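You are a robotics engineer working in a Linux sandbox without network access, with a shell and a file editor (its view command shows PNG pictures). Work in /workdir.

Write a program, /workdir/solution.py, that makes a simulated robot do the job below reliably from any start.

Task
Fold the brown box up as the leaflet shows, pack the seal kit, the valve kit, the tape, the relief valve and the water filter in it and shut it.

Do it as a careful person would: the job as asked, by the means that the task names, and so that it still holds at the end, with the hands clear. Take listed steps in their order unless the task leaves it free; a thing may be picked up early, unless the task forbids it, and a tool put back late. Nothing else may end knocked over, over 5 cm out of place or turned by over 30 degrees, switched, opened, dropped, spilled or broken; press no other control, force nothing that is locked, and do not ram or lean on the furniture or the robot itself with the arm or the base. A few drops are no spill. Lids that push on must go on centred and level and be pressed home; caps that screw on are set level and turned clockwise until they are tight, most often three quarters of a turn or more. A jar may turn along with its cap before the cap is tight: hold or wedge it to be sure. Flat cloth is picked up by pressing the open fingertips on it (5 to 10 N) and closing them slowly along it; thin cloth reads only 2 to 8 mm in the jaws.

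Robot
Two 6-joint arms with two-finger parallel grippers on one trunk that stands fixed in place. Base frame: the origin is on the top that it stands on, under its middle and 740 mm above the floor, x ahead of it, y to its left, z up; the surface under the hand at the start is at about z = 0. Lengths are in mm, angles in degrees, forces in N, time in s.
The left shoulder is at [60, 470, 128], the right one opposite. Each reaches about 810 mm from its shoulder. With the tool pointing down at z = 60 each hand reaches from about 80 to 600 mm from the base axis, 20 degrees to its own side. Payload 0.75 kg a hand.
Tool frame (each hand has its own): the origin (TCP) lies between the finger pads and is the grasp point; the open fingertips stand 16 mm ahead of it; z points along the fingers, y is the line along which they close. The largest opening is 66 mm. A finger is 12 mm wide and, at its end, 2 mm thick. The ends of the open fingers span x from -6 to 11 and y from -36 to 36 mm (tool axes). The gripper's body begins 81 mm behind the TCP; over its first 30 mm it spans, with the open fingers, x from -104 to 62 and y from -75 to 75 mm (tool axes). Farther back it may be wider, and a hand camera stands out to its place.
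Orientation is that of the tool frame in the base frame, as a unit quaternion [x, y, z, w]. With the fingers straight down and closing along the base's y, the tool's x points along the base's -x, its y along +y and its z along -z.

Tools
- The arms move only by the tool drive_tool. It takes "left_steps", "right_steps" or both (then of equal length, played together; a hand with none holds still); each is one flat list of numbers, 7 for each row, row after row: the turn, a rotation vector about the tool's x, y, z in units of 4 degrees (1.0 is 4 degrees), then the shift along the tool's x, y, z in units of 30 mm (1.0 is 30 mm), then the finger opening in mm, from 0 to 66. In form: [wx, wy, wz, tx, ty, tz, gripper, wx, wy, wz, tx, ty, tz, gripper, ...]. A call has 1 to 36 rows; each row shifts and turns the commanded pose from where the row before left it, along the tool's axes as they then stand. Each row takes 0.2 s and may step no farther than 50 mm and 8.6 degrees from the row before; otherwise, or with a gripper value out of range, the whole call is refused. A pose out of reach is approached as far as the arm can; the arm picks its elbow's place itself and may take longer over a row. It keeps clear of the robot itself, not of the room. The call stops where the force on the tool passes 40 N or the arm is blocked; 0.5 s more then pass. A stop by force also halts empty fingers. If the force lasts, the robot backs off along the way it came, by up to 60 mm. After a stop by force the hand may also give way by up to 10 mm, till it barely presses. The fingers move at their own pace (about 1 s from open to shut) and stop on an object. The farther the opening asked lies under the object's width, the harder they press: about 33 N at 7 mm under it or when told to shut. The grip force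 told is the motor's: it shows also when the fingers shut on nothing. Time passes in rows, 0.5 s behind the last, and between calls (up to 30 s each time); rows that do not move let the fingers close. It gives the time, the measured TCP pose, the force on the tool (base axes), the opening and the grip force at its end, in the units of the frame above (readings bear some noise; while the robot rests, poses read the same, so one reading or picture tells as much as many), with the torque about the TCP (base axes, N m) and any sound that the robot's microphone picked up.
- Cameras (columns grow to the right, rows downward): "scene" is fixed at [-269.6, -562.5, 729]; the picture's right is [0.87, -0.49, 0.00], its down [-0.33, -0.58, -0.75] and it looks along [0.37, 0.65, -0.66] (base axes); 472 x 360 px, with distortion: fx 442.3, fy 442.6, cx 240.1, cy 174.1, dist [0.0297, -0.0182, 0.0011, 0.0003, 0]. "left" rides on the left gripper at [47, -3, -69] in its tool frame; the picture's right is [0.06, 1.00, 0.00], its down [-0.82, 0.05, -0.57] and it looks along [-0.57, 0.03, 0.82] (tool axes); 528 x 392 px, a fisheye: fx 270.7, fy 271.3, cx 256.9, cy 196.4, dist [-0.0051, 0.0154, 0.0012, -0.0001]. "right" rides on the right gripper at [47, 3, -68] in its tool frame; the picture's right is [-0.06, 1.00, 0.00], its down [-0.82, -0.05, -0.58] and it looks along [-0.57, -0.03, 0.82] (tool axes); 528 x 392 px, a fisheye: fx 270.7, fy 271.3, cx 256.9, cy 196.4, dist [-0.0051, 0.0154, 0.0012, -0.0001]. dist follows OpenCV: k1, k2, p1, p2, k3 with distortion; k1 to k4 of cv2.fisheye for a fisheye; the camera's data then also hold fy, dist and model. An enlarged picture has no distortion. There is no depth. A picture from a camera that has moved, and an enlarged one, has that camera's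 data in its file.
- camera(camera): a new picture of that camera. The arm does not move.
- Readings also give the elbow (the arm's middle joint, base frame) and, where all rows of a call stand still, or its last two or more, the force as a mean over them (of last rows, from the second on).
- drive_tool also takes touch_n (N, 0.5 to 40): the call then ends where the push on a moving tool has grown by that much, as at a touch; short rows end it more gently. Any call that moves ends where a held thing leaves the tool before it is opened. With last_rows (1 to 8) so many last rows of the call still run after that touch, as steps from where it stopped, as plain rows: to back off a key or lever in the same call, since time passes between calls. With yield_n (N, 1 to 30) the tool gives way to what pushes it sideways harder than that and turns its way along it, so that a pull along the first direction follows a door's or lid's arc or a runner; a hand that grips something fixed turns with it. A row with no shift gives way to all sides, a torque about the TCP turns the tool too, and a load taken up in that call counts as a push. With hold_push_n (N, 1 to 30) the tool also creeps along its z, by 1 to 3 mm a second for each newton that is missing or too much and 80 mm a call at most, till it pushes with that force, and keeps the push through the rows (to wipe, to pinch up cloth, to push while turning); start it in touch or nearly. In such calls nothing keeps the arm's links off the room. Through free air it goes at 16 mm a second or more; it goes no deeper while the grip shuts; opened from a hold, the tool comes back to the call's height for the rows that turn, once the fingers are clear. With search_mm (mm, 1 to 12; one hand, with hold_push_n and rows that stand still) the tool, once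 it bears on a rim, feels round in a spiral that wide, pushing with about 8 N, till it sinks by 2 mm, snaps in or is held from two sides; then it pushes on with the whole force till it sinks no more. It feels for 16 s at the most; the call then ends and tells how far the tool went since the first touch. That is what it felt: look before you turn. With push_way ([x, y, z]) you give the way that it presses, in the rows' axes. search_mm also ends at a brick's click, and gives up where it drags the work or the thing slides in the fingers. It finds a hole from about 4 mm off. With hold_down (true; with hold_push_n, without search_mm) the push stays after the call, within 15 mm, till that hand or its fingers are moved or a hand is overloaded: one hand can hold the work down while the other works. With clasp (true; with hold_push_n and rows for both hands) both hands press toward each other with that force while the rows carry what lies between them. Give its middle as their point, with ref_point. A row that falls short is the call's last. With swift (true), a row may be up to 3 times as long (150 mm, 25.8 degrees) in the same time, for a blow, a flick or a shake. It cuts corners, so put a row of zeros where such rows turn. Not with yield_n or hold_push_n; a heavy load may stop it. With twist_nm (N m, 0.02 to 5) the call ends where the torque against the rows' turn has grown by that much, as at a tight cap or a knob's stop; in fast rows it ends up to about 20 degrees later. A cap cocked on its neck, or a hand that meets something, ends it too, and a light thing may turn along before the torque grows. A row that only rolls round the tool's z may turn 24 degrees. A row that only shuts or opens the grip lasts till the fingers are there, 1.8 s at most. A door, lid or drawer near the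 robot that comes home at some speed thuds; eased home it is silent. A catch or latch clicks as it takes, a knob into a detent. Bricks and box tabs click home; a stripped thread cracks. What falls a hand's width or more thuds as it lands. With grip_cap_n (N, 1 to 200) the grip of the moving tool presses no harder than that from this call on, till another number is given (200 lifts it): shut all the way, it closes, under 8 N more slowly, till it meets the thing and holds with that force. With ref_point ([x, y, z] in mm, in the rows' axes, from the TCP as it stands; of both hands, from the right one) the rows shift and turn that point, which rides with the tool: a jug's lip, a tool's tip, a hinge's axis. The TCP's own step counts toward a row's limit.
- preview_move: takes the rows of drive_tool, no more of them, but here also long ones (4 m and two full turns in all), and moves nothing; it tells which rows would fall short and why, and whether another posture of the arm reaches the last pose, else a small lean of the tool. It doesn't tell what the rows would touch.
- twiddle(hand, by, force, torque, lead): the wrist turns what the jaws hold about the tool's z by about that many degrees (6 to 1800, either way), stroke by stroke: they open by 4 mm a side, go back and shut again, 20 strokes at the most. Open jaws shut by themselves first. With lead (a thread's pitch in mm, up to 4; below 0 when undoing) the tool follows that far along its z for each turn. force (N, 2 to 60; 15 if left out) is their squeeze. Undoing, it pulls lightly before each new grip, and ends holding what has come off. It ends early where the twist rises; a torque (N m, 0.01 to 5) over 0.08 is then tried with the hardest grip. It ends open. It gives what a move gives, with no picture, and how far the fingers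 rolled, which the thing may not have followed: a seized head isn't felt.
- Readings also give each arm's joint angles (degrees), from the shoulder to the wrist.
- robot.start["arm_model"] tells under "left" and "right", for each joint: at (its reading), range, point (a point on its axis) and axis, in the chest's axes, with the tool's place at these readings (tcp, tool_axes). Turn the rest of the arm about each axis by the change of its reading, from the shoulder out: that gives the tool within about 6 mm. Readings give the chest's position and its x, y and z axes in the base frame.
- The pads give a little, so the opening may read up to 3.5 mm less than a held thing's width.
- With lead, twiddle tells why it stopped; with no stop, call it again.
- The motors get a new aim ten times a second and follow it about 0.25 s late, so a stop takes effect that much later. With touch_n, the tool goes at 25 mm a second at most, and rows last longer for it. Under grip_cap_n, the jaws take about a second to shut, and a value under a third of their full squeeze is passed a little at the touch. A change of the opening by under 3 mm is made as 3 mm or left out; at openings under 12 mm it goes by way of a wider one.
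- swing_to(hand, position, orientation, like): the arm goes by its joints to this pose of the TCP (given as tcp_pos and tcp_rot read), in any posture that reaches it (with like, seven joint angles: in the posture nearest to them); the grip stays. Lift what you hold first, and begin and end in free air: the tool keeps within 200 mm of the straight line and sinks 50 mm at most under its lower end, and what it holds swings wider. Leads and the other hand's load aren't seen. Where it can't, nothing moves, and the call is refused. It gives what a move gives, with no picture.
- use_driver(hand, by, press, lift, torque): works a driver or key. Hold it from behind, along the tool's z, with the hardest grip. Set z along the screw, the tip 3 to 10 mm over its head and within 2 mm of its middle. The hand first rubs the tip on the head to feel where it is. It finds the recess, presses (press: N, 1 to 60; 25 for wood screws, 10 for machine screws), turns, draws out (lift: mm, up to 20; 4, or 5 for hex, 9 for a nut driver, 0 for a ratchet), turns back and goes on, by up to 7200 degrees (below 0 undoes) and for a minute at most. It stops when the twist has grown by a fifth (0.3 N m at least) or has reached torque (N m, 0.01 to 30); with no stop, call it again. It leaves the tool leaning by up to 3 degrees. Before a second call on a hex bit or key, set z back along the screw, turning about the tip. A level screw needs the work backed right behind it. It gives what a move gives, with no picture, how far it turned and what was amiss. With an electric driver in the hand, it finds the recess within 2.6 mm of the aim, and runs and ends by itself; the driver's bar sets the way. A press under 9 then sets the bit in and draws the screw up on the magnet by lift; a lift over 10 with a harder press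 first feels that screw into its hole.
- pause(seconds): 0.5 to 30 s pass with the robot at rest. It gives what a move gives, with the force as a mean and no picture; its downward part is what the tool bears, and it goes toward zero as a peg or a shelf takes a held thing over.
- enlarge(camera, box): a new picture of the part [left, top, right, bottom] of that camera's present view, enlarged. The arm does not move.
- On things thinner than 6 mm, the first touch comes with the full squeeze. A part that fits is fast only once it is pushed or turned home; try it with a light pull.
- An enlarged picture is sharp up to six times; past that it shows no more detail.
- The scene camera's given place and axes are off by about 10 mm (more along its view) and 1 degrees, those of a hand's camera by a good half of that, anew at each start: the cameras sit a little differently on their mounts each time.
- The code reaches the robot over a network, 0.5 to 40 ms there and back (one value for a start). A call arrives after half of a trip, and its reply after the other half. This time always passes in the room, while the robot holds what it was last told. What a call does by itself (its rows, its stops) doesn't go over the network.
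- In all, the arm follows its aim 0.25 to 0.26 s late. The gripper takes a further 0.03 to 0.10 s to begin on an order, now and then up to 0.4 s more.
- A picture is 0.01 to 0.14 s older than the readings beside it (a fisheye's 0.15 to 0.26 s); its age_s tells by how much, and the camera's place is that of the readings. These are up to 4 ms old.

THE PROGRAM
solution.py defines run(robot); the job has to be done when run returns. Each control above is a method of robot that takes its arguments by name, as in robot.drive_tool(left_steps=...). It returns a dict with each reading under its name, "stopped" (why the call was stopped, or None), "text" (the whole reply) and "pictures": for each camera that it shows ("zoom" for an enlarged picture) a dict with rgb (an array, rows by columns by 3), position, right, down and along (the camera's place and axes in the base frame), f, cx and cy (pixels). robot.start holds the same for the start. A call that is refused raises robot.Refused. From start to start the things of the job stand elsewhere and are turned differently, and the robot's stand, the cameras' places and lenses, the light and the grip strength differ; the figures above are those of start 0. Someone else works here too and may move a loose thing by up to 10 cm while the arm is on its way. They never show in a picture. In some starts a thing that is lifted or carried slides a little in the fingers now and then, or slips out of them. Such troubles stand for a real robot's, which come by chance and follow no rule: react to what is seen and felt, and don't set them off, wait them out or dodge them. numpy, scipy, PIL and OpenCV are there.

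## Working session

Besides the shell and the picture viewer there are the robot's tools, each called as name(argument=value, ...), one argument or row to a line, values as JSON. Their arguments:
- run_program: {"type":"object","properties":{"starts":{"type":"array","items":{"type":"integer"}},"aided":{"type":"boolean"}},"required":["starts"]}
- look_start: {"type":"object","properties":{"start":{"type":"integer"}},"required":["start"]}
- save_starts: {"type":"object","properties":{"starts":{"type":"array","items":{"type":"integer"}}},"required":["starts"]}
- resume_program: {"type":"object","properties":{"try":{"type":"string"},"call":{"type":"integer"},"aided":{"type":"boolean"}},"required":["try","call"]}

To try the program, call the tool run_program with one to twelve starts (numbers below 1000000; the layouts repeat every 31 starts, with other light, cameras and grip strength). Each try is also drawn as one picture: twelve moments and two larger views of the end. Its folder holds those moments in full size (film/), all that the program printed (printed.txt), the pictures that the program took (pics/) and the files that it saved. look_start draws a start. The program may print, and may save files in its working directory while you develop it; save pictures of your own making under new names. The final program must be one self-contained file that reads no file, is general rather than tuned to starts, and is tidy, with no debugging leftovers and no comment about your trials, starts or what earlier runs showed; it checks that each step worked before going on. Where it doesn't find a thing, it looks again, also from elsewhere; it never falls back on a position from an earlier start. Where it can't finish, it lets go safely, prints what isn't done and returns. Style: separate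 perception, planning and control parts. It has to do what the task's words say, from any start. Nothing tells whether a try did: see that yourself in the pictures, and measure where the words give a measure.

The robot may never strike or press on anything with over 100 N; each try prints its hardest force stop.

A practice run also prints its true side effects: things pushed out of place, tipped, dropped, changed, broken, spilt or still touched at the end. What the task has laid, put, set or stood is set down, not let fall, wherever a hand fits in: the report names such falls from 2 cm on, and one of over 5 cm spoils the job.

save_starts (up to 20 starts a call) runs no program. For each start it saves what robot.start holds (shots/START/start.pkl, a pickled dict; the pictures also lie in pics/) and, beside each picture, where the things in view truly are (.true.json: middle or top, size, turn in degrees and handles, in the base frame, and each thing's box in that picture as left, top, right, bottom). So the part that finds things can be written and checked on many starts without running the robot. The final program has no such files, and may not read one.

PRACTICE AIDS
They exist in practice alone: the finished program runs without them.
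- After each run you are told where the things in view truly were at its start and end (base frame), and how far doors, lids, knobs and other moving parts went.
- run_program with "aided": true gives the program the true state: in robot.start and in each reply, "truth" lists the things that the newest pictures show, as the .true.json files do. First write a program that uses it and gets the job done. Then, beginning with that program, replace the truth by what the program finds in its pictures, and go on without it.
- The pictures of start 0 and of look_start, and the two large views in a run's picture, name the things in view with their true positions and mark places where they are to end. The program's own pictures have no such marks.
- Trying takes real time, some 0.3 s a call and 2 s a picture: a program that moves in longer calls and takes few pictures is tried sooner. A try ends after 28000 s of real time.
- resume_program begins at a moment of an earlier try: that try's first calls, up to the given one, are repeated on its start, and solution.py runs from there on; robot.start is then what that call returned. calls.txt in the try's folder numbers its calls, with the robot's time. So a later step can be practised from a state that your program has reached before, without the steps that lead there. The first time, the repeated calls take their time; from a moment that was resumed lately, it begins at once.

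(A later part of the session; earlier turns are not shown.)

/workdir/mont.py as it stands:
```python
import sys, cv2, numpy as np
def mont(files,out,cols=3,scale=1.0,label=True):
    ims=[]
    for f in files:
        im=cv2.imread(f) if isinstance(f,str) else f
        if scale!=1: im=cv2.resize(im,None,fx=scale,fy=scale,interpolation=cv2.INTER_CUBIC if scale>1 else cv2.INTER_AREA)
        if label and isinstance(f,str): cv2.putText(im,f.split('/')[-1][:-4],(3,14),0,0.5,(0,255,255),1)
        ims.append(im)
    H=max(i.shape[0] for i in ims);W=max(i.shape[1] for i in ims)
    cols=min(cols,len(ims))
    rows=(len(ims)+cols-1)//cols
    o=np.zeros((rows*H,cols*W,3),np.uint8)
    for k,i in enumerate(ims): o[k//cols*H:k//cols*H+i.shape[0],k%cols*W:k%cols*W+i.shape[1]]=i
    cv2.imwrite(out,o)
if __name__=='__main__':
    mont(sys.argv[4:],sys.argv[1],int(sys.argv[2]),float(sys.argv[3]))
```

```bash
cd /workdir; cat $(ls -d runs/* | tail -1)/printed.txt
```

```text
0.787649393081665 dict_keys(['stopped', 'text', 'time', 'left_tcp_pos', 'left_tcp_rot', 'left_wrist_force', 'left_mean force', 'left_wrist_torque', 'left_finger_gap', 'left_finger_force', 'left_joint angles', 'left_elbow', 'right_tcp_pos', 'right_tcp_rot', 'right_wrist_force', 'right_mean force', 'right_wrist_torque', 'right_finger_gap', 'right_finger_force', 'right_joint angles', 'right_elbow', "right joints allow a turn about the tool's z of", 'chest position', 'chest axes', 'truth', 'pictures']) dict_keys([])
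time: 0.7
left_tcp_pos: [394.0, 469.5, 201.7]
left_tcp_rot: [0.004, 1.0, 0.001, -0.011]
left_wrist_force: [0.9, -0.7, 0.7]
left_mean force: [0.32, 0.02, 0.13]
left_wrist_torque: [0.04, 0.04, 0.04]
left_finger_gap: 66.0
left_finger_force: 0.0
left_joint angles: [0.2, -3.7, 0.0, 99.4, -0.1, 85.6, -0.4]
left_elbow: [100.1, 470.0, 431.2]
right_tcp_pos: [293.1, -347.9, 324.9]
right_tcp_rot: [-0.002, 1.0, -0.003, -0.006]
right_wrist_force: [0.5, 0.2, 0.4]
right_mean force: [0.73, 0.85, 1.04]
right_wrist_torque: [0.07, 0.01, -0.01]
right_finger_gap: 66.0
right_finger_force: 0.1
right_joint angles: [27.5, -14.9, 0.0, 87.2, 0.1, 108.6, 27.3]
right_elbow: [42.0, -479.2, 433.0]
right joints allow a turn about the tool's z of: [140.0, -200.0]
chest position: [-0.1, 0.0, 128.2]
chest axes: [[1.0, 0.0, 0.0], [0.0, 1.0, 0.0], [0.0, 0.0, 1.0]]
1.5 [293.0, -348.1, 324.9] [-0.001, 1.0, -0.003, -0.007]
2.2 [293.0, -348.1, 324.9] [-0.001, 1.0, -0.003, -0.007]
2.9 [293.0, -348.1, 324.9] [-0.001, 1.0, -0.003, -0.007]
3.6 [292.7, -347.4, 324.6] [-0.002, 1.0, -0.004, -0.007] [-2.5, -2.4, -2.2]
4.3 [292.6, -346.7, 324.2] [-0.003, 1.0, -0.004, -0.009] [-3.2, -3.0, -4.5]
5.0 [292.2, -343.6, 323.8] [-0.002, 1.0, -0.004, -0.01] [-3.7, -3.3, -5.2]
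5.8 [292.2, -342.3, 323.8] [-0.002, 1.0, -0.005, -0.01] [-2.8, -3.3, -5.5]
6.5 [292.5, -340.4, 323.6] [-0.002, 1.0, -0.005, -0.011] [-4.1, -1.8, -5.2]
7.2 [292.3, -338.0, 323.4] [-0.002, 1.0, -0.005, -0.011] [-3.7, -3.1, -4.6]
7.9 [292.6, -335.6, 323.7] [-0.002, 1.0, -0.005, -0.011] [-3.7, -2.6, -5.8]
8.6 [292.6, -333.6, 323.9] [-0.002, 1.0, -0.005, -0.011] [-4.3, -3.2, -5.2]
9.4 [291.8, -333.0, 325.6] [-0.002, 1.0, -0.005, -0.01] [-3.7, -3.3, -6.1]
10.1 [292.1, -332.9, 327.7] [-0.002, 1.0, -0.005, -0.01] [-4.2, -3.8, -6.5]
10.8 [292.6, -332.7, 331.0] [-0.002, 1.0, -0.005, -0.01] [-3.9, -3.1, -5.6]
11.5 [292.0, -332.9, 331.6] [-0.002, 1.0, -0.005, -0.01] [-2.7, -3.5, -5.2]
12.2 [291.6, -333.2, 333.7] [-0.002, 1.0, -0.005, -0.01] [-4.6, -3.8, -6.0]
12.9 [292.4, -332.5, 336.2] [-0.002, 1.0, -0.005, -0.01] [-4.0, -3.1, -5.1]
13.7 [292.7, -332.7, 338.7] [-0.002, 1.0, -0.005, -0.01] [-3.5, -3.5, -4.9]
14.4 [292.6, -332.6, 340.5] [-0.002, 1.0, -0.005, -0.01] [-4.9, -2.3, -6.1]
15.1 [293.3, -332.0, 340.5] [-0.002, 1.0, -0.005, -0.008] [-1.1, -0.6, 1.3]
15.8 [293.9, -331.6, 338.1] [-0.002, 1.0, -0.005, -0.008] [3.6, 1.7, 5.0]
16.5 [294.8, -331.2, 335.3] [-0.002, 1.0, -0.005, -0.008] [5.8, 1.7, 4.0]
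17.3 [294.6, -331.2, 332.4] [-0.002, 1.0, -0.005, -0.009] [4.1, 2.7, 4.9]
18.0 [295.1, -331.3, 330.7] [-0.002, 1.0, -0.005, -0.009] [4.3, 2.6, 4.7]
18.7 [294.3, -331.3, 329.2] [-0.002, 1.0, -0.005, -0.009] [5.2, 3.0, 5.5]
19.4 [293.6, -331.8, 326.4] [-0.002, 1.0, -0.005, -0.009] [4.2, 2.7, 4.4]
20.1 [294.1, -331.5, 324.6] [-0.002, 1.0, -0.005, -0.009] [4.5, 2.6, 3.5]
[0, 0, 200] {'stopped': None, 'text': "right hand would fall short: row 20 (row 20: the arm would meet the robot's body; short by 22.0 mm and 0.0 degrees; no clear posture reaches the last pose from here; it does with the tool turned by [0.0, 15.0, 0.0] degrees about the base axes)", 'right hand would fall short': "row 20 (row 20: the arm would meet the robot's body; short by 22.0 mm and 0.0 degrees; no clear posture reaches the last pose from here; it does with the tool turned by [0.0, 15.0, 0.0] degrees about the base axes)", 'truth': [{'name': 'brown box', 'centre': [79.0, 160.0, 2.0], 'size': [213.0, 163.0, 3.0], 'yaw': 8.0, 'tilt': 0, 'foot_top_z': [0.0, 3.0]}, {'name': 'seal kit', 'centre': [28.0, -129.0, 22.0], 'size': [70.0, 45.0, 20.0], 'yaw': -6.0, 'tilt': 0, 'foot_top_z': [12.0, 32.0]}, {'name': 'brown box inside', 'top': [79.0, 162.0, 3.0], 'size': [186.0, 126.0], 'yaw': 8.0}, {'name': 'valve kit', 'centre': [21.0, -229.0, 22.0], 'size': [70.0, 45.0, 20.0], 'yaw': -1.0, 'tilt': 0, 'foot_top_z': [12.0, 32.0]}, {'name': 'tape', 'centre': [127.0, -136.0, 21.0], 'size': [52.0, 52.0, 18.0], 'yaw': -94.0, 'tilt': 0, 'foot_top_z': [12.0, 30.0]}, {'name': 'relief valve', 'centre': [126.0, -236.0, 23.0], 'size': [24.0, 56.0, 21.0], 'yaw': -94.0, 'tilt': 0, 'foot_top_z': [12.0, 33.0]}, {'name': 'water filter', 'centre': [214.0, -192.0, 23.0], 'size': [24.0, 60.0, 21.0], 'yaw': -4.0, 'tilt': 0, 'foot_top_z':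 [12.0, 33.0]}, {'name': 'brown box right lid wing', 'centre': [169.0, 391.0, 2.0], 'handles': [[184.0, 405.0, 2.0]], 'moves': 'turns', 'axis': [0.15, -0.99, 0.0], 'pivot': [149.0, 384.0, 2.0], 'now': 0.0, 'shut_open': [90.0, 0.0]}, {'name': 'brown box right back ear', 'centre': [195.0, 286.0, 2.0], 'handles': [[188.0, 308.0, 2.0]], 'moves': 'turns', 'axis': [0.99, 0.15, 0.0], 'pivot': [200.0, 257.0, 2.0], 'now': 0.0, 'shut_open': [90.0, 0.0]}, {'name': 'spares board', 'centre': [109.0, -185.0, 6.0], 'size': [220.0, 300.0, 12.0], 'yaw': -94.0, 'tilt': 0, 'foot_top_z': [0.0, 12.0]}, {'name': 'brown box right side', 'centre': [211.0, 180.0, 2.0], 'moves': 'turns', 'axis': [0.15, -0.99, 0.0], 'pivot': [185.0, 176.0, 2.0], 'now': 0.0, 'shut_open': [90.0, 0.0]}, {'name': 'box leaflet', 'centre': [395.0, 89.0, 133.0], 'size': [420.0, 193.0, 265.0], 'yaw': -90.0, 'tilt': 0, 'foot_top_z': [0.0, 265.0]}, {'name': 'brown box lid', 'centre': [48.0, 369.0, 2.0], 'moves': 'turns', 'axis': [0.99, 0.15, 0.0], 'pivot': [60.0, 294.0, 2.0], 'now': 0.0, 'shut_open': [90.0, 0.0]}, {'name': 'orange t-shirt', 'centre': [617.0, -284.0, 46.0], 'corners': [[536.0, -379.0, 5.0], [662.0, -401.0, 10.0], [703.0, -197.0, 67.0], [521.0, -181.0, 15.0]], 'top_z': 141.0, 'own_corners': [[518.0, -241.0, 2.0], [550.0, -259.0, 1.0], [520.0, -323.0, 30.0], [520.0, -309.0, 4.0]], 'lies_open': 0.12, 'neck': [675.0, -305.0, 79.0]}, {'name': 'brown box back wall', 'centre': [63.0, 268.0, 2.0], 'moves': 'turns', 'axis': [0.99, 0.15, 0.0], 'pivot': [67.0, 241.0, 2.0], 'now': -0.0, 'shut_open': [90.0, 0.0]}], 'pictures': {}}
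[0, 0, 40] {'stopped': None, 'text': "right hand would fall short: row 18, 19, 20 (row 18: the arm would meet the robot's body; short by 25.0 mm and 0.0 degrees; no clear posture reaches the last pose from here)", 'right hand would fall short': "row 18, 19, 20 (row 18: the arm would meet the robot's body; short by 25.0 mm and 0.0 degrees; no clear posture reaches the last pose from here)", 'truth': [{'name': 'brown box', 'centre': [79.0, 160.0, 2.0], 'size': [213.0, 163.0, 3.0], 'yaw': 8.0, 'tilt': 0, 'foot_top_z': [0.0, 3.0]}, {'name': 'seal kit', 'centre': [28.0, -129.0, 22.0], 'size': [70.0, 45.0, 20.0], 'yaw': -6.0, 'tilt': 0, 'foot_top_z': [12.0, 32.0]}, {'name': 'brown box inside', 'top': [79.0, 162.0, 3.0], 'size': [186.0, 126.0], 'yaw': 8.0}, {'name': 'valve kit', 'centre': [21.0, -229.0, 22.0], 'size': [70.0, 45.0, 20.0], 'yaw': -1.0, 'tilt': 0, 'foot_top_z': [12.0, 32.0]}, {'name': 'tape', 'centre': [127.0, -136.0, 21.0], 'size': [52.0, 52.0, 18.0], 'yaw': -94.0, 'tilt': 0, 'foot_top_z': [12.0, 30.0]}, {'name': 'relief valve', 'centre': [126.0, -236.0, 23.0], 'size': [24.0, 56.0, 21.0], 'yaw': -94.0, 'tilt': 0, 'foot_top_z': [12.0, 33.0]}, {'name': 'water filter', 'centre': [214.0, -192.0, 23.0], 'size': [24.0, 60.0, 21.0], 'yaw': -4.0, 'tilt': 0, 'foot_top_z': [12.0, 33.0]}, {'name': 'brown box right lid wing', 'centre': [169.0, 391.0, 2.0], 'handles': [[184.0, 405.0, 2.0]], 'moves': 'turns', 'axis': [0.15, -0.99, 0.0], 'pivot': [149.0, 384.0, 2.0], 'now': 0.0, 'shut_open': [90.0, 0.0]}, {'name': 'brown box right back ear', 'centre': [195.0, 286.0, 2.0], 'handles': [[188.0, 308.0, 2.0]], 'moves': 'turns', 'axis': [0.99, 0.15, 0.0], 'pivot': [200.0, 257.0, 2.0], 'now': 0.0, 'shut_open': [90.0, 0.0]}, {'name': 'spares board', 'centre': [109.0, -185.0, 6.0], 'size':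 [220.0, 300.0, 12.0], 'yaw': -94.0, 'tilt': 0, 'foot_top_z': [0.0, 12.0]}, {'name': 'brown box right side', 'centre': [211.0, 180.0, 2.0], 'moves': 'turns', 'axis': [0.15, -0.99, 0.0], 'pivot': [185.0, 176.0, 2.0], 'now': 0.0, 'shut_open': [90.0, 0.0]}, {'name': 'box leaflet', 'centre': [395.0, 89.0, 133.0], 'size': [420.0, 193.0, 265.0], 'yaw': -90.0, 'tilt': 0, 'foot_top_z': [0.0, 265.0]}, {'name': 'brown box lid', 'centre': [48.0, 369.0, 2.0], 'moves': 'turns', 'axis': [0.99, 0.15, 0.0], 'pivot': [60.0, 294.0, 2.0], 'now': 0.0, 'shut_open': [90.0, 0.0]}, {'name': 'orange t-shirt', 'centre': [617.0, -284.0, 46.0], 'corners': [[536.0, -379.0, 5.0], [662.0, -401.0, 10.0], [703.0, -197.0, 67.0], [521.0, -181.0, 15.0]], 'top_z': 141.0, 'own_corners': [[518.0, -241.0, 2.0], [550.0, -259.0, 1.0], [520.0, -323.0, 30.0], [520.0, -309.0, 4.0]], 'lies_open': 0.12, 'neck': [675.0, -305.0, 79.0]}, {'name': 'brown box back wall', 'centre': [63.0, 268.0, 2.0], 'moves': 'turns', 'axis': [0.99, 0.15, 0.0], 'pivot': [67.0, 241.0, 2.0], 'now': -0.0, 'shut_open': [90.0, 0.0]}], 'pictures': {}}
[60, 0, 60] {'stopped': None, 'text': "right hand would fall short: row 20 (row 20: the arm would meet the robot's body; short by 3.0 mm and 0.0 degrees; no clear posture reaches the last pose from here; it does with the tool turned by [-15.0, 0.0, 0.0] degrees about the base axes)", 'right hand would fall short': "row 20 (row 20: the arm would meet the robot's body; short by 3.0 mm and 0.0 degrees; no clear posture reaches the last pose from here; it does with the tool turned by [-15.0, 0.0, 0.0] degrees about the base axes)", 'truth': [{'name': 'brown box', 'centre': [79.0, 160.0, 2.0], 'size': [213.0, 163.0, 3.0], 'yaw': 8.0, 'tilt': 0, 'foot_top_z': [0.0, 3.0]}, {'name': 'seal kit', 'centre':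 [28.0, -129.0, 22.0], 'size': [70.0, 45.0, 20.0], 'yaw': -6.0, 'tilt': 0, 'foot_top_z': [12.0, 32.0]}, {'name': 'brown box inside', 'top': [79.0, 162.0, 3.0], 'size': [186.0, 126.0], 'yaw': 8.0}, {'name': 'valve kit', 'centre': [21.0, -229.0, 22.0], 'size': [70.0, 45.0, 20.0], 'yaw': -1.0, 'tilt': 0, 'foot_top_z': [12.0, 32.0]}, {'name': 'tape', 'centre': [127.0, -136.0, 21.0], 'size': [52.0, 52.0, 18.0], 'yaw': -94.0, 'tilt': 0, 'foot_top_z': [12.0, 30.0]}, {'name': 'relief valve', 'centre': [126.0, -236.0, 23.0], 'size': [24.0, 56.0, 21.0], 'yaw': -94.0, 'tilt': 0, 'foot_top_z': [12.0, 33.0]}, {'name': 'water filter', 'centre': [214.0, -192.0, 23.0], 'size': [24.0, 60.0, 21.0], 'yaw': -4.0, 'tilt': 0, 'foot_top_z': [12.0, 33.0]}, {'name': 'brown box right lid wing', 'centre': [169.0, 391.0, 2.0], 'handles': [[184.0, 405.0, 2.0]], 'moves': 'turns', 'axis': [0.15, -0.99, 0.0], 'pivot': [149.0, 384.0, 2.0], 'now': 0.0, 'shut_open': [90.0, 0.0]}, {'name': 'brown box right back ear', 'centre': [195.0, 286.0, 2.0], 'handles': [[188.0, 308.0, 2.0]], 'moves': 'turns', 'axis': [0.99, 0.15, 0.0], 'pivot': [200.0, 257.0, 2.0], 'now': 0.0, 'shut_open': [90.0, 0.0]}, {'name': 'spares board', 'centre': [109.0, -185.0, 6.0], 'size': [220.0, 300.0, 12.0], 'yaw': -94.0, 'tilt': 0, 'foot_top_z': [0.0, 12.0]}, {'name': 'brown box right side', 'centre': [211.0, 180.0, 2.0], 'moves': 'turns', 'axis': [0.15, -0.99, 0.0], 'pivot': [185.0, 176.0, 2.0], 'now': 0.0, 'shut_open': [90.0, 0.0]}, {'name': 'box leaflet', 'centre': [395.0, 89.0, 133.0], 'size': [420.0, 193.0, 265.0], 'yaw': -90.0, 'tilt': 0, 'foot_top_z': [0.0, 265.0]}, {'name': 'brown box lid', 'centre': [48.0, 369.0, 2.0], 'moves': 'turns', 'axis': [0.99, 0.15, 0.0], 'pivot': [60.0, 294.0, 2.0], 'now': 0.0, 'shut_open': [90.0, 0.0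]}, {'name': 'orange t-shirt', 'centre': [617.0, -284.0, 46.0], 'corners': [[536.0, -379.0, 5.0], [662.0, -401.0, 10.0], [703.0, -197.0, 67.0], [521.0, -181.0, 15.0]], 'top_z': 141.0, 'own_corners': [[518.0, -241.0, 2.0], [550.0, -259.0, 1.0], [520.0, -323.0, 30.0], [520.0, -309.0, 4.0]], 'lies_open': 0.12, 'neck': [675.0, -305.0, 79.0]}, {'name': 'brown box back wall', 'centre': [63.0, 268.0, 2.0], 'moves': 'turns', 'axis': [0.99, 0.15, 0.0], 'pivot': [67.0, 241.0, 2.0], 'now': -0.0, 'shut_open': [90.0, 0.0]}], 'pictures': {}}
[120, 0, 60] {'stopped': None, 'text': 'every row is in reach', 'every row is in reach': '', 'truth': [{'name': 'brown box', 'centre': [79.0, 160.0, 2.0], 'size': [213.0, 163.0, 3.0], 'yaw': 8.0, 'tilt': 0, 'foot_top_z': [0.0, 3.0]}, {'name': 'seal kit', 'centre': [28.0, -129.0, 22.0], 'size': [70.0, 45.0, 20.0], 'yaw': -6.0, 'tilt': 0, 'foot_top_z': [12.0, 32.0]}, {'name': 'brown box inside', 'top': [79.0, 162.0, 3.0], 'size': [186.0, 126.0], 'yaw': 8.0}, {'name': 'valve kit', 'centre': [21.0, -229.0, 22.0], 'size': [70.0, 45.0, 20.0], 'yaw': -1.0, 'tilt': 0, 'foot_top_z': [12.0, 32.0]}, {'name': 'tape', 'centre': [127.0, -136.0, 21.0], 'size': [52.0, 52.0, 18.0], 'yaw': -94.0, 'tilt': 0, 'foot_top_z': [12.0, 30.0]}, {'name': 'relief valve', 'centre': [126.0, -236.0, 23.0], 'size': [24.0, 56.0, 21.0], 'yaw': -94.0, 'tilt': 0, 'foot_top_z': [12.0, 33.0]}, {'name': 'water filter', 'centre': [214.0, -192.0, 23.0], 'size': [24.0, 60.0, 21.0], 'yaw': -4.0, 'tilt': 0, 'foot_top_z': [12.0, 33.0]}, {'name': 'brown box right lid wing', 'centre': [169.0, 391.0, 2.0], 'handles': [[184.0, 405.0, 2.0]], 'moves': 'turns', 'axis': [0.15, -0.99, 0.0], 'pivot': [149.0, 384.0, 2.0], 'now': 0.0, 'shut_open': [90.0, 0.0]}, {'name': 'brown box right back ear', 'centre':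 [195.0, 286.0, 2.0], 'handles': [[188.0, 308.0, 2.0]], 'moves': 'turns', 'axis': [0.99, 0.15, 0.0], 'pivot': [200.0, 257.0, 2.0], 'now': 0.0, 'shut_open': [90.0, 0.0]}, {'name': 'spares board', 'centre': [109.0, -185.0, 6.0], 'size': [220.0, 300.0, 12.0], 'yaw': -94.0, 'tilt': 0, 'foot_top_z': [0.0, 12.0]}, {'name': 'brown box right side', 'centre': [211.0, 180.0, 2.0], 'moves': 'turns', 'axis': [0.15, -0.99, 0.0], 'pivot': [185.0, 176.0, 2.0], 'now': 0.0, 'shut_open': [90.0, 0.0]}, {'name': 'box leaflet', 'centre': [395.0, 89.0, 133.0], 'size': [420.0, 193.0, 265.0], 'yaw': -90.0, 'tilt': 0, 'foot_top_z': [0.0, 265.0]}, {'name': 'brown box lid', 'centre': [48.0, 369.0, 2.0], 'moves': 'turns', 'axis': [0.99, 0.15, 0.0], 'pivot': [60.0, 294.0, 2.0], 'now': 0.0, 'shut_open': [90.0, 0.0]}, {'name': 'orange t-shirt', 'centre': [617.0, -284.0, 46.0], 'corners': [[536.0, -379.0, 5.0], [662.0, -401.0, 10.0], [703.0, -197.0, 67.0], [521.0, -181.0, 15.0]], 'top_z': 141.0, 'own_corners': [[518.0, -241.0, 2.0], [550.0, -259.0, 1.0], [520.0, -323.0, 30.0], [520.0, -309.0, 4.0]], 'lies_open': 0.12, 'neck': [675.0, -305.0, 79.0]}, {'name': 'brown box back wall', 'centre': [63.0, 268.0, 2.0], 'moves': 'turns', 'axis': [0.99, 0.15, 0.0], 'pivot': [67.0, 241.0, 2.0], 'now': -0.0, 'shut_open': [90.0, 0.0]}], 'pictures': {}}
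[-100, -100, 60] {'stopped': None, 'text': 'every row is in reach', 'every row is in reach': '', 'truth': [{'name': 'brown box', 'centre': [79.0, 160.0, 2.0], 'size': [213.0, 163.0, 3.0], 'yaw': 8.0, 'tilt': 0, 'foot_top_z': [0.0, 3.0]}, {'name': 'seal kit', 'centre': [28.0, -129.0, 22.0], 'size': [70.0, 45.0, 20.0], 'yaw': -6.0, 'tilt': 0, 'foot_top_z': [12.0, 32.0]}, {'name': 'brown box inside', 'top': [79.0, 162.0, 3.0], 'size': [186.0, 126.0], 'yaw': 8.0}, {'name': 'valve kit', 'centre': [21.0, -229.0, 22.0], 'size': [70.0, 45.0, 20.0], 'yaw': -1.0, 'tilt': 0, 'foot_top_z': [12.0, 32.0]}, {'name': 'tape', 'centre': [127.0, -136.0, 21.0], 'size': [52.0, 52.0, 18.0], 'yaw': -94.0, 'tilt': 0, 'foot_top_z': [12.0, 30.0]}, {'name': 'relief valve', 'centre': [126.0, -236.0, 23.0], 'size': [24.0, 56.0, 21.0], 'yaw': -94.0, 'tilt': 0, 'foot_top_z': [12.0, 33.0]}, {'name': 'water filter', 'centre': [214.0, -192.0, 23.0], 'size': [24.0, 60.0, 21.0], 'yaw': -4.0, 'tilt': 0, 'foot_top_z': [12.0, 33.0]}, {'name': 'brown box right lid wing', 'centre': [169.0, 391.0, 2.0], 'handles': [[184.0, 405.0, 2.0]], 'moves': 'turns', 'axis': [0.15, -0.99, 0.0], 'pivot': [149.0, 384.0, 2.0], 'now': 0.0, 'shut_open': [90.0, 0.0]}, {'name': 'brown box right back ear', 'centre': [195.0, 286.0, 2.0], 'handles': [[188.0, 308.0, 2.0]], 'moves': 'turns', 'axis': [0.99, 0.15, 0.0], 'pivot': [200.0, 257.0, 2.0], 'now': 0.0, 'shut_open': [90.0, 0.0]}, {'name': 'spares board', 'centre': [109.0, -185.0, 6.0], 'size': [220.0, 300.0, 12.0], 'yaw': -94.0, 'tilt': 0, 'foot_top_z': [0.0, 12.0]}, {'name': 'brown box right side', 'centre': [211.0, 180.0, 2.0], 'moves': 'turns', 'axis': [0.15, -0.99, 0.0], 'pivot': [185.0, 176.0, 2.0], 'now': 0.0, 'shut_open': [90.0, 0.0]}, {'name': 'box leaflet', 'centre': [395.0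, 89.0, 133.0], 'size': [420.0, 193.0, 265.0], 'yaw': -90.0, 'tilt': 0, 'foot_top_z': [0.0, 265.0]}, {'name': 'brown box lid', 'centre': [48.0, 369.0, 2.0], 'moves': 'turns', 'axis': [0.99, 0.15, 0.0], 'pivot': [60.0, 294.0, 2.0], 'now': 0.0, 'shut_open': [90.0, 0.0]}, {'name': 'orange t-shirt', 'centre': [617.0, -284.0, 46.0], 'corners': [[536.0, -379.0, 5.0], [662.0, -401.0, 10.0], [703.0, -197.0, 67.0], [521.0, -181.0, 15.0]], 'top_z': 141.0, 'own_corners': [[518.0, -241.0, 2.0], [550.0, -259.0, 1.0], [520.0, -323.0, 30.0], [520.0, -309.0, 4.0]], 'lies_open': 0.12, 'neck': [675.0, -305.0, 79.0]}, {'name': 'brown box back wall', 'centre': [63.0, 268.0, 2.0], 'moves': 'turns', 'axis': [0.99, 0.15, 0.0], 'pivot': [67.0, 241.0, 2.0], 'now': -0.0, 'shut_open': [90.0, 0.0]}], 'pictures': {}}
[150, 160, 30] {'stopped': None, 'text': 'right hand would fall short: row 18, 19, 20 (row 18: the arm is stretched; short by 3.0 mm and 0.0 degrees; no clear posture reaches the last pose from here; it does with the tool turned by [30.0, 0.0, 0.0] degrees about the base axes)', 'right hand would fall short': 'row 18, 19, 20 (row 18: the arm is stretched; short by 3.0 mm and 0.0 degrees; no clear posture reaches the last pose from here; it does with the tool turned by [30.0, 0.0, 0.0] degrees about the base axes)', 'truth': [{'name': 'brown box', 'centre': [79.0, 160.0, 2.0], 'size': [213.0, 163.0, 3.0], 'yaw': 8.0, 'tilt': 0, 'foot_top_z': [0.0, 3.0]}, {'name': 'seal kit', 'centre': [28.0, -129.0, 22.0], 'size': [70.0, 45.0, 20.0], 'yaw': -6.0, 'tilt': 0, 'foot_top_z': [12.0, 32.0]}, {'name': 'brown box inside', 'top': [79.0, 162.0, 3.0], 'size': [186.0, 126.0], 'yaw': 8.0}, {'name': 'valve kit', 'centre': [21.0, -229.0, 22.0], 'size': [70.0, 45.0, 20.0], 'yaw': -1.0, 'tilt': 0, 'foot_top_z':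 [12.0, 32.0]}, {'name': 'tape', 'centre': [127.0, -136.0, 21.0], 'size': [52.0, 52.0, 18.0], 'yaw': -94.0, 'tilt': 0, 'foot_top_z': [12.0, 30.0]}, {'name': 'relief valve', 'centre': [126.0, -236.0, 23.0], 'size': [24.0, 56.0, 21.0], 'yaw': -94.0, 'tilt': 0, 'foot_top_z': [12.0, 33.0]}, {'name': 'water filter', 'centre': [214.0, -192.0, 23.0], 'size': [24.0, 60.0, 21.0], 'yaw': -4.0, 'tilt': 0, 'foot_top_z': [12.0, 33.0]}, {'name': 'brown box right lid wing', 'centre': [169.0, 391.0, 2.0], 'handles': [[184.0, 405.0, 2.0]], 'moves': 'turns', 'axis': [0.15, -0.99, 0.0], 'pivot': [149.0, 384.0, 2.0], 'now': 0.0, 'shut_open': [90.0, 0.0]}, {'name': 'brown box right back ear', 'centre': [195.0, 286.0, 2.0], 'handles': [[188.0, 308.0, 2.0]], 'moves': 'turns', 'axis': [0.99, 0.15, 0.0], 'pivot': [200.0, 257.0, 2.0], 'now': 0.0, 'shut_open': [90.0, 0.0]}, {'name': 'spares board', 'centre': [109.0, -185.0, 6.0], 'size': [220.0, 300.0, 12.0], 'yaw': -94.0, 'tilt': 0, 'foot_top_z': [0.0, 12.0]}, {'name': 'brown box right side', 'centre': [211.0, 180.0, 2.0], 'moves': 'turns', 'axis': [0.15, -0.99, 0.0], 'pivot': [185.0, 176.0, 2.0], 'now': 0.0, 'shut_open': [90.0, 0.0]}, {'name': 'box leaflet', 'centre': [395.0, 89.0, 133.0], 'size': [420.0, 193.0, 265.0], 'yaw': -90.0, 'tilt': 0, 'foot_top_z': [0.0, 265.0]}, {'name': 'brown box lid', 'centre': [48.0, 369.0, 2.0], 'moves': 'turns', 'axis': [0.99, 0.15, 0.0], 'pivot': [60.0, 294.0, 2.0], 'now': 0.0, 'shut_open': [90.0, 0.0]}, {'name': 'orange t-shirt', 'centre': [617.0, -284.0, 46.0], 'corners': [[536.0, -379.0, 5.0], [662.0, -401.0, 10.0], [703.0, -197.0, 67.0], [521.0, -181.0, 15.0]], 'top_z': 141.0, 'own_corners': [[518.0, -241.0, 2.0], [550.0, -259.0, 1.0], [520.0, -323.0, 30.0], [520.0, -309.0, 4.0]], 'lies_open': 0.12, 'neck':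 [675.0, -305.0, 79.0]}, {'name': 'brown box back wall', 'centre': [63.0, 268.0, 2.0], 'moves': 'turns', 'axis': [0.99, 0.15, 0.0], 'pivot': [67.0, 241.0, 2.0], 'now': -0.0, 'shut_open': [90.0, 0.0]}], 'pictures': {}}
5.098280668258667 time: 24.7
left_tcp_pos: [393.8, 469.7, 201.5]
left_tcp_rot: [0.004, 1.0, 0.001, -0.011]
left_wrist_force: [-0.9, -0.5, -0.6]
left_wrist_torque: [0.01, 0.01, 0.0]
left_finger_gap: 66.0
left_finger_force: 0.1
left_joint angles: [0.1, -3.7, 0.0, 99.5, -0.1, 85.5, -0.4]
left_elbow: [100.1, 470.0, 431.2]
right_tcp_pos: [99.4, -200.7, 201.6]
right_tcp_rot: [0.0, 1.0, -0.003, -0.002]
right_wrist_force: [0.7, 0.4, 2.1]
right_wrist_torque: [-0.08, 0.04, 0.09]
right_finger_gap: 0.0
right_finger_force: 23.3
right_joint angles: [81.5, -16.0, 0.0, 112.0, 0.2, 84.3, 81.5]
right_elbow: [56.0, -495.1, 433.1]
right joints allow a turn about the tool's z of: [90.0, -250.0]
chest position: [-0.1, 0.0, 128.2]
chest axes: [[1.0, 0.0, 0.0], [0.0, 1.0, 0.0], [0.0, 0.0, 1.0]]
11.43236517906189 time: 30.6
left_tcp_pos: [393.8, 469.8, 201.5]
left_tcp_rot: [0.004, 1.0, 0.001, -0.01]
left_wrist_force: [0.6, 0.0, 0.9]
left_wrist_torque: [0.03, 0.0, -0.01]
left_finger_gap: 66.0
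left_finger_force: 0.0
left_joint angles: [0.1, -3.7, 0.0, 99.5, -0.1, 85.5, -0.4]
left_elbow: [100.1, 470.0, 431.2]
right_tcp_pos: [15.9, -26.0, 195.1]
right_tcp_rot: [0.001, 1.0, -0.012, 0.0]
right_wrist_force: [1.6, -8.8, -4.6]
right_wrist_torque: [0.05, 0.05, 0.09]
right_finger_gap: 0.0
right_finger_force: 23.2
right_joint angles: [95.6, 18.3, 0.0, 71.6, 0.1, 91.4, 95.6]
right_elbow: [44.9, -320.0, 393.9]
right hand out of reach, approached as far as the arm can: row 27 (row 27: the arm would meet the robot's body; short by 7.0 mm and 0.0 degrees)
right joints allow a turn about the tool's z of: [0.0, -40.0]
chest position: [-0.1, 0.0, 128.2]
chest axes: [[1.0, 0.0, 0.0], [0.0, 1.0, 0.0], [0.0, 0.0, 1.0]]
1.6232869625091553 dict_keys(['stopped', 'text', 'taken', 'truth', 'pictures']) taken
3.440202474594116 dict_keys(['stopped', 'text', 'taken', 'truth', 'pictures']) taken
```

```bash
cd /workdir; d=runs/004_start0; ls $d/pics $d/film; python3 mont.py view/a.png 2 1.6 $d/pics/*1_scene.png $d/pics/*2_right.png; python3 -c "
import cv2;print(cv2.imread('$d/film/'+sorted(__import__('os').listdir('$d/film'))[0]).shape)"
```

```text
runs/004_start0/film:
00_0s.png
01_5s.png
02_5s.png
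03_10s.png
04_15s.png
05_15s.png
06_20s.png
07_20s.png
08_31s.png
09_31s.png
10_31s.png
11_31s.png

runs/004_start0/pics:
000_left.json
000_left.png
000_right.json
000_right.png
000_scene.json
000_scene.png
042_scene.json
042_scene.png
043_right.json
043_right.png
(400, 640, 3)[ WARN:0@0.007] global loadsave.cpp:275 findDecoder imread_('runs/004_start0/pics/*1_scene.png'): can't open/read file: check file path/integrity
Traceback (most recent call last):
  File "/workdir/mont.py", line 16, in <module>
    mont(sys.argv[4:],sys.argv[1],int(sys.argv[2]),float(sys.argv[3]))
    ~~~~^^^^^^^^^^^^^^^^^^^^^^^^^^^^^^^^^^^^^^^^^^^^^^^^^^^^^^^^^^^^^^
  File "/workdir/mont.py", line 6, in mont
    if scale!=1: im=cv2.resize(im,None,fx=scale,fy=scale,interpolation=cv2.INTER_CUBIC if scale>1 else cv2.INTER_AREA)
                    ~~~~~~~~~~^^^^^^^^^^^^^^^^^^^^^^^^^^^^^^^^^^^^^^^^^^^^^^^^^^^^^^^^^^^^^^^^^^^^^^^^^^^^^^^^^^^^^^^^
cv2.error: OpenCV(4.12.0) /io/opencv/modules/imgproc/src/resize.cpp:4208: error: (-215:Assertion failed) !ssize.empty() in function 'resize'
```

View /workdir/view/a.png

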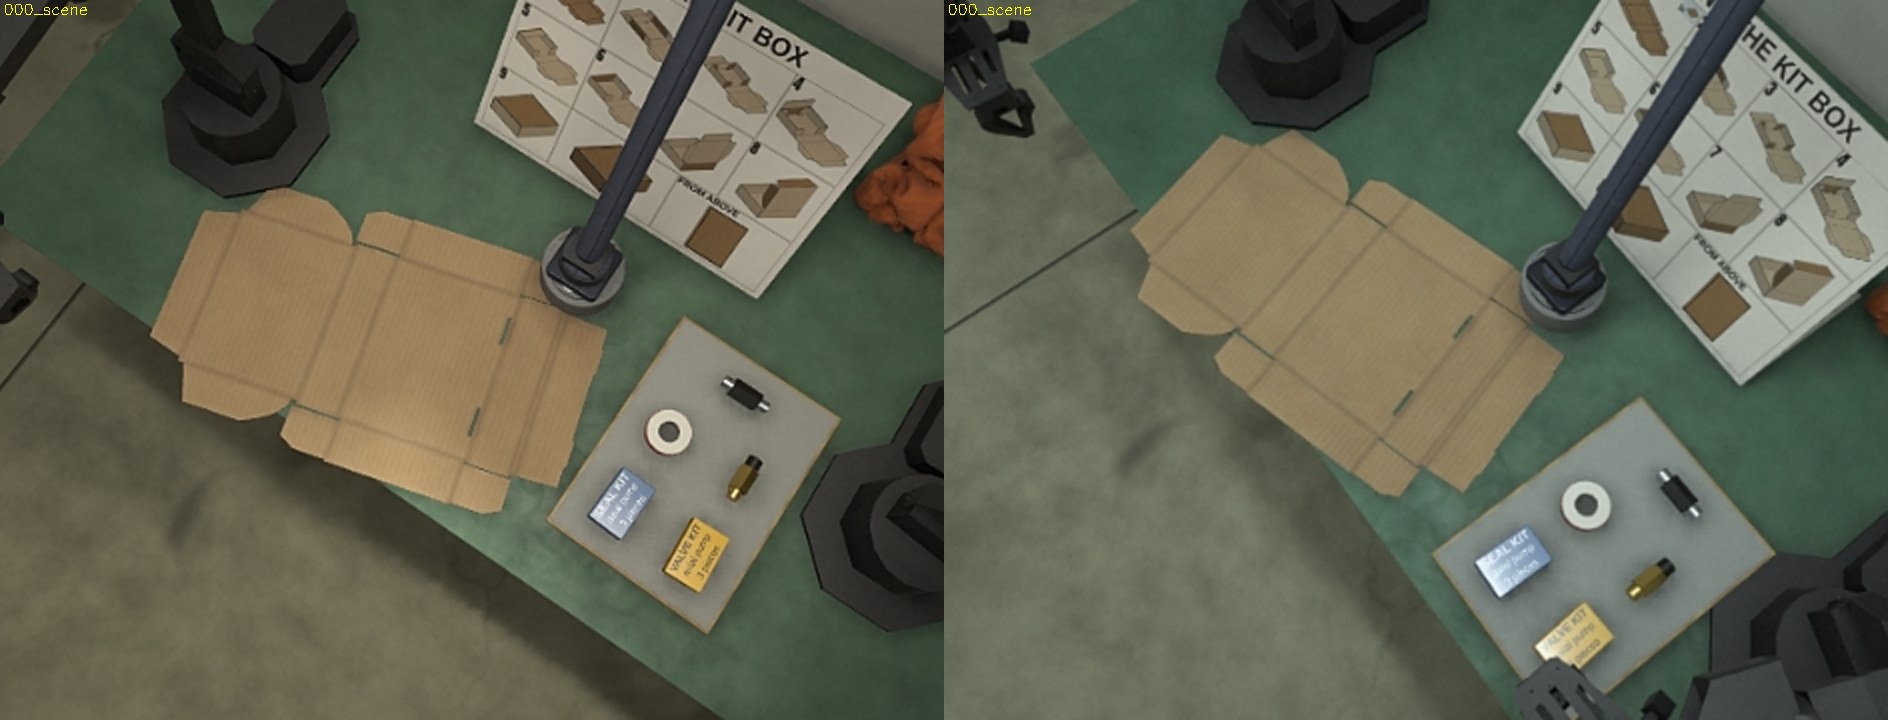

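```bash
cd /workdir; d=runs/004_start0; python3 mont.py view/a.png 2 1.4 $d/pics/042_scene.png $d/pics/043_right.png
```

```text
(no output)
```

View /workdir/view/a.png

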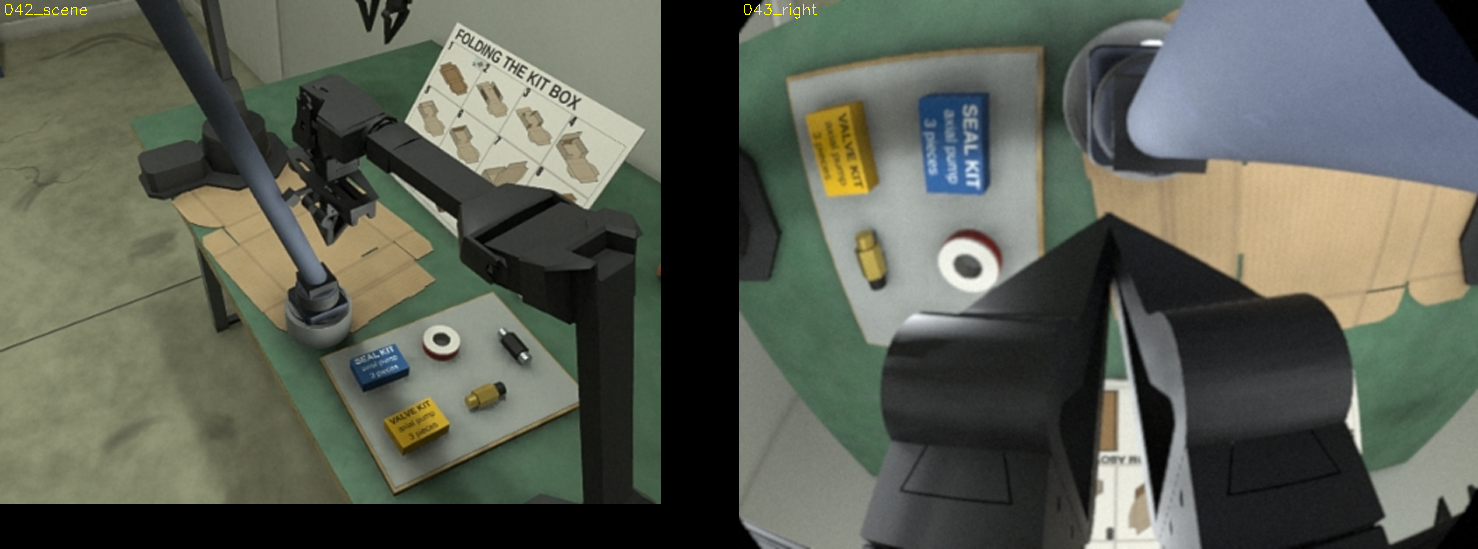

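```bash
cd /workdir
mkdir -p dev; cat > dev/lib0.py <<'EOF'
import numpy as np, json, time, pickle, cv2
from scipy.spatial.transform import Rotation as Rot
np.set_printoptions(precision=1,suppress=True,linewidth=200)
def rx(a): return Rot.from_euler('x',a,degrees=True).as_matrix()
def ry(a): return Rot.from_euler('y',a,degrees=True).as_matrix()
def rz(a): return Rot.from_euler('z',a,degrees=True).as_matrix()
DOWN=np.diag([-1.,1,-1])
def V(*a): return np.array(a,float)
def unit(v): return np.asarray(v,float)/np.linalg.norm(v)
def frame(z,y=None,x=None):
    z=unit(z)
    if y is not None: x=unit(np.cross(y,z)); y=np.cross(z,x)
    else: y=unit(np.cross(z,x)); x=np.cross(y,z)
    return np.c_[x,y,z]
def project(pic,P):
    P=np.atleast_2d(P)-pic['position']; X=P@pic['right'];Y=P@pic['down'];Z=P@pic['along']
    m=pic.get('model'); k=pic.get('dist')
    if m=='fisheye':
        r=np.hypot(X,Y)+1e-9; t=np.arctan2(r,Z); td=t*(1+k[0]*t**2+k[1]*t**4+k[2]*t**6+k[3]*t**8); x=X/r*td;y=Y/r*td
    else:
        x=X/Z;y=Y/Z
        if m=='radial':
            r2=x*x+y*y; s=1+k[0]*r2+k[1]*r2**2+k[4]*r2**3
            x,y=x*s+2*k[2]*x*y+k[3]*(r2+2*x*x),y*s+k[2]*(r2+2*y*y)+2*k[3]*x*y
    return np.c_[pic['f']*x+pic['cx'],pic.get('fy',pic['f'])*y+pic['cy']]
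class Bot:
    def __init__(s,robot,scene=None):
        s.robot=robot; s.r=robot.start; s.cmd={}; s.grip={}; s.log=[]; s.pics=[]
        s.scene=scene or s.r['pictures'].get('scene')
        if 'left_tcp_pos' not in s.r: s.r=robot.pause(seconds=0.5)
        s.T={}; s.note(s.r)
        for h in ('left','right'): s.cmd[h]=s.pose(h); s.grip[h]=s.r[h+'_finger_gap'] if s.r[h+'_finger_force']<3 else 0
    def note(s,r):
        for t in r.get('truth',[]): s.T[t['name'].replace('brown box ','')]=t
        s.seen=[t['name'].replace('brown box ','') for t in r.get('truth',[])]
        if 'left_tcp_pos' in r: s.r=r; s.log.append({k:v for k,v in r.items() if k!='pictures'})
    def pose(s,h): return np.array(s.r[h+'_tcp_pos']),Rot.from_quat(s.r[h+'_tcp_rot']).as_matrix()
    def box(s):
        b=s.T['brown box']; return V(*b['centre'][:2],0),rz(b['yaw'])
    def angles(s):
        b=s.T['brown box']
        return f"box{[int(v) for v in b['centre']]},{b['yaw']:.0f},t{b['tilt']} "+' '.join(''.join(w[0] for w in n.split())+f"={s.T[n]['now']:.0f}" for n in sorted(s.seen) if 'now' in s.T[n])
    def path(s,paths,**kw):
        n=max(len(p) for p in paths.values())
        paths={h:list(p)+[p[-1]]*(n-len(p)) for h,p in paths.items()}
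        for a in range(0,n,36):
            args={}
            for h,ps in paths.items():
                rows=[];p0,R0=s.cmd[h]
                for w in ps[a:a+36]:
                    p,R=w[:2]
                    if len(w)>2 and w[2] is not None: s.grip[h]=w[2]
                    rows+=[*(np.degrees(Rot.from_matrix(R0.T@R).as_rotvec())/4),*(R0.T@(p-p0)/30),s.grip[h]]; p0,R0=p,R
                s.cmd[h]=(p0,R0); args[h+'_steps']=[float(v) for v in rows]
            s.note(s.robot.drive_tool(**args,**kw))
            extra=[l for l in s.r['text'].split('\n') if not l.startswith(('time','left_','right_','chest','left joints','right joints'))]
            if extra or s.r['stopped']: print('  !',s.r['stopped'],[e[:200] for e in extra])
            if s.r['stopped'] or 'out of reach' in s.r['text'] or 'hold_push_n' in kw:
                for h in paths: s.cmd[h]=s.pose(h)
                if 'hold_push_n' not in kw: return False
        return True
    def line(s,h,p,R=None,g=None,step=30,turn=8,n=None,frm=None):
        p0,R0=frm or s.cmd[h]; R=R0 if R is None else R; p=p0 if p is None else np.array(p,float)
        rv=Rot.from_matrix(R0.T@R).as_rotvec()
        n=n or max(1,int(np.ceil(max(np.linalg.norm(p-p0)/step,np.degrees(np.linalg.norm(rv))/turn))))
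        return [(p0+(p-p0)*i/n,R0@Rot.from_rotvec(rv*i/n).as_matrix(),g) for i in range(1,n+1)]
    def go(s,h,p,R=None,g=None,step=30,turn=8,n=None,**kw): return s.path({h:s.line(h,p,R,g,step,turn,n)},**kw)
    def by(s,h,d,**kw): return s.go(h,s.cmd[h][0]+V(*d),**kw)
    def swing(s,h,p,R,like=None):
        kw={'like':like} if like else {}
        s.note(s.robot.swing_to(hand=h,position=[float(v) for v in p],orientation=[float(v) for v in Rot.from_matrix(R).as_quat()],**kw)); s.cmd[h]=(np.array(p,float),R)
    def show(s,h,tag=''):
        p,R=s.pose(h); print(tag,f"t{s.r['time']}",h[0],p,'err',p-s.cmd[h][0],np.degrees(Rot.from_matrix(R@s.cmd[h][1].T).as_rotvec()),'F',V(*s.r[h+'_wrist_force']),'g',s.r[h+'_finger_gap'],s.angles())
    def cam(s,c):
        r=s.robot.camera(camera=c); s.note(r); p=r['pictures'][c]; s.pics.append((c,p,s.log[-1],dict(s.T),list(s.seen)))
        if c=='scene': s.scene=p
        return p
    def zoom(s,P,size):
        if s.scene is None: s.cam('scene')
        c=project(s.scene,P)[0]; w=size/2*s.scene['f']/((P-s.scene['position'])@s.scene['along'])
        b=[max(0,c[0]-w),max(0,c[1]-w*.76),min(472,c[0]+w),min(360,c[1]+w*.76)]
        r=s.robot.enlarge(camera='scene',box=[int(v) for v in b]); s.note(r); p=r['pictures']['zoom']; s.pics.append(('zoom',p,s.log[-1],dict(s.T),list(s.seen))); return p
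    def save(s): pickle.dump((s.log,s.pics),open('log.pkl','wb'))
def run(robot):
    b=Bot(robot); t=time.time()
    try: exp(b)
    finally: b.save(); print('real',round(time.time()-t))
EOF
cat > dev/e.py <<'EOF'
def exp(b):
    c,B=b.box(); h='left'
    R=rz(-90)@DOWN
    b.go(h,V(250,350,320),rz(-45)@DOWN,0)
    b.go(h,c+V(60,0,100),R,0); b.show(h)
    b.zoom(c+V(60,0,140),260)
    b.go(h,c+V(60,0,30),R,0); b.show(h)
    for i in range(9):
        b.by(h,(0,0,-3)); b.show(h)
    b.note(b.robot.pause(seconds=2)); b.show(h,'pause')
    b.by(h,(0,0,0)); b.show(h,'zero')
    b.zoom(c+V(60,0,20),200)
    b.cam('scene')
    for i in range(6):
        b.by(h,(10,0,0),step=5); b.show(h)
    b.cam('scene')
    b.by(h,(0,0,60)); b.show(h)
    b.cam('left')
EOF
cat dev/lib0.py dev/e.py > solution.py
```

```text
(no output)
```

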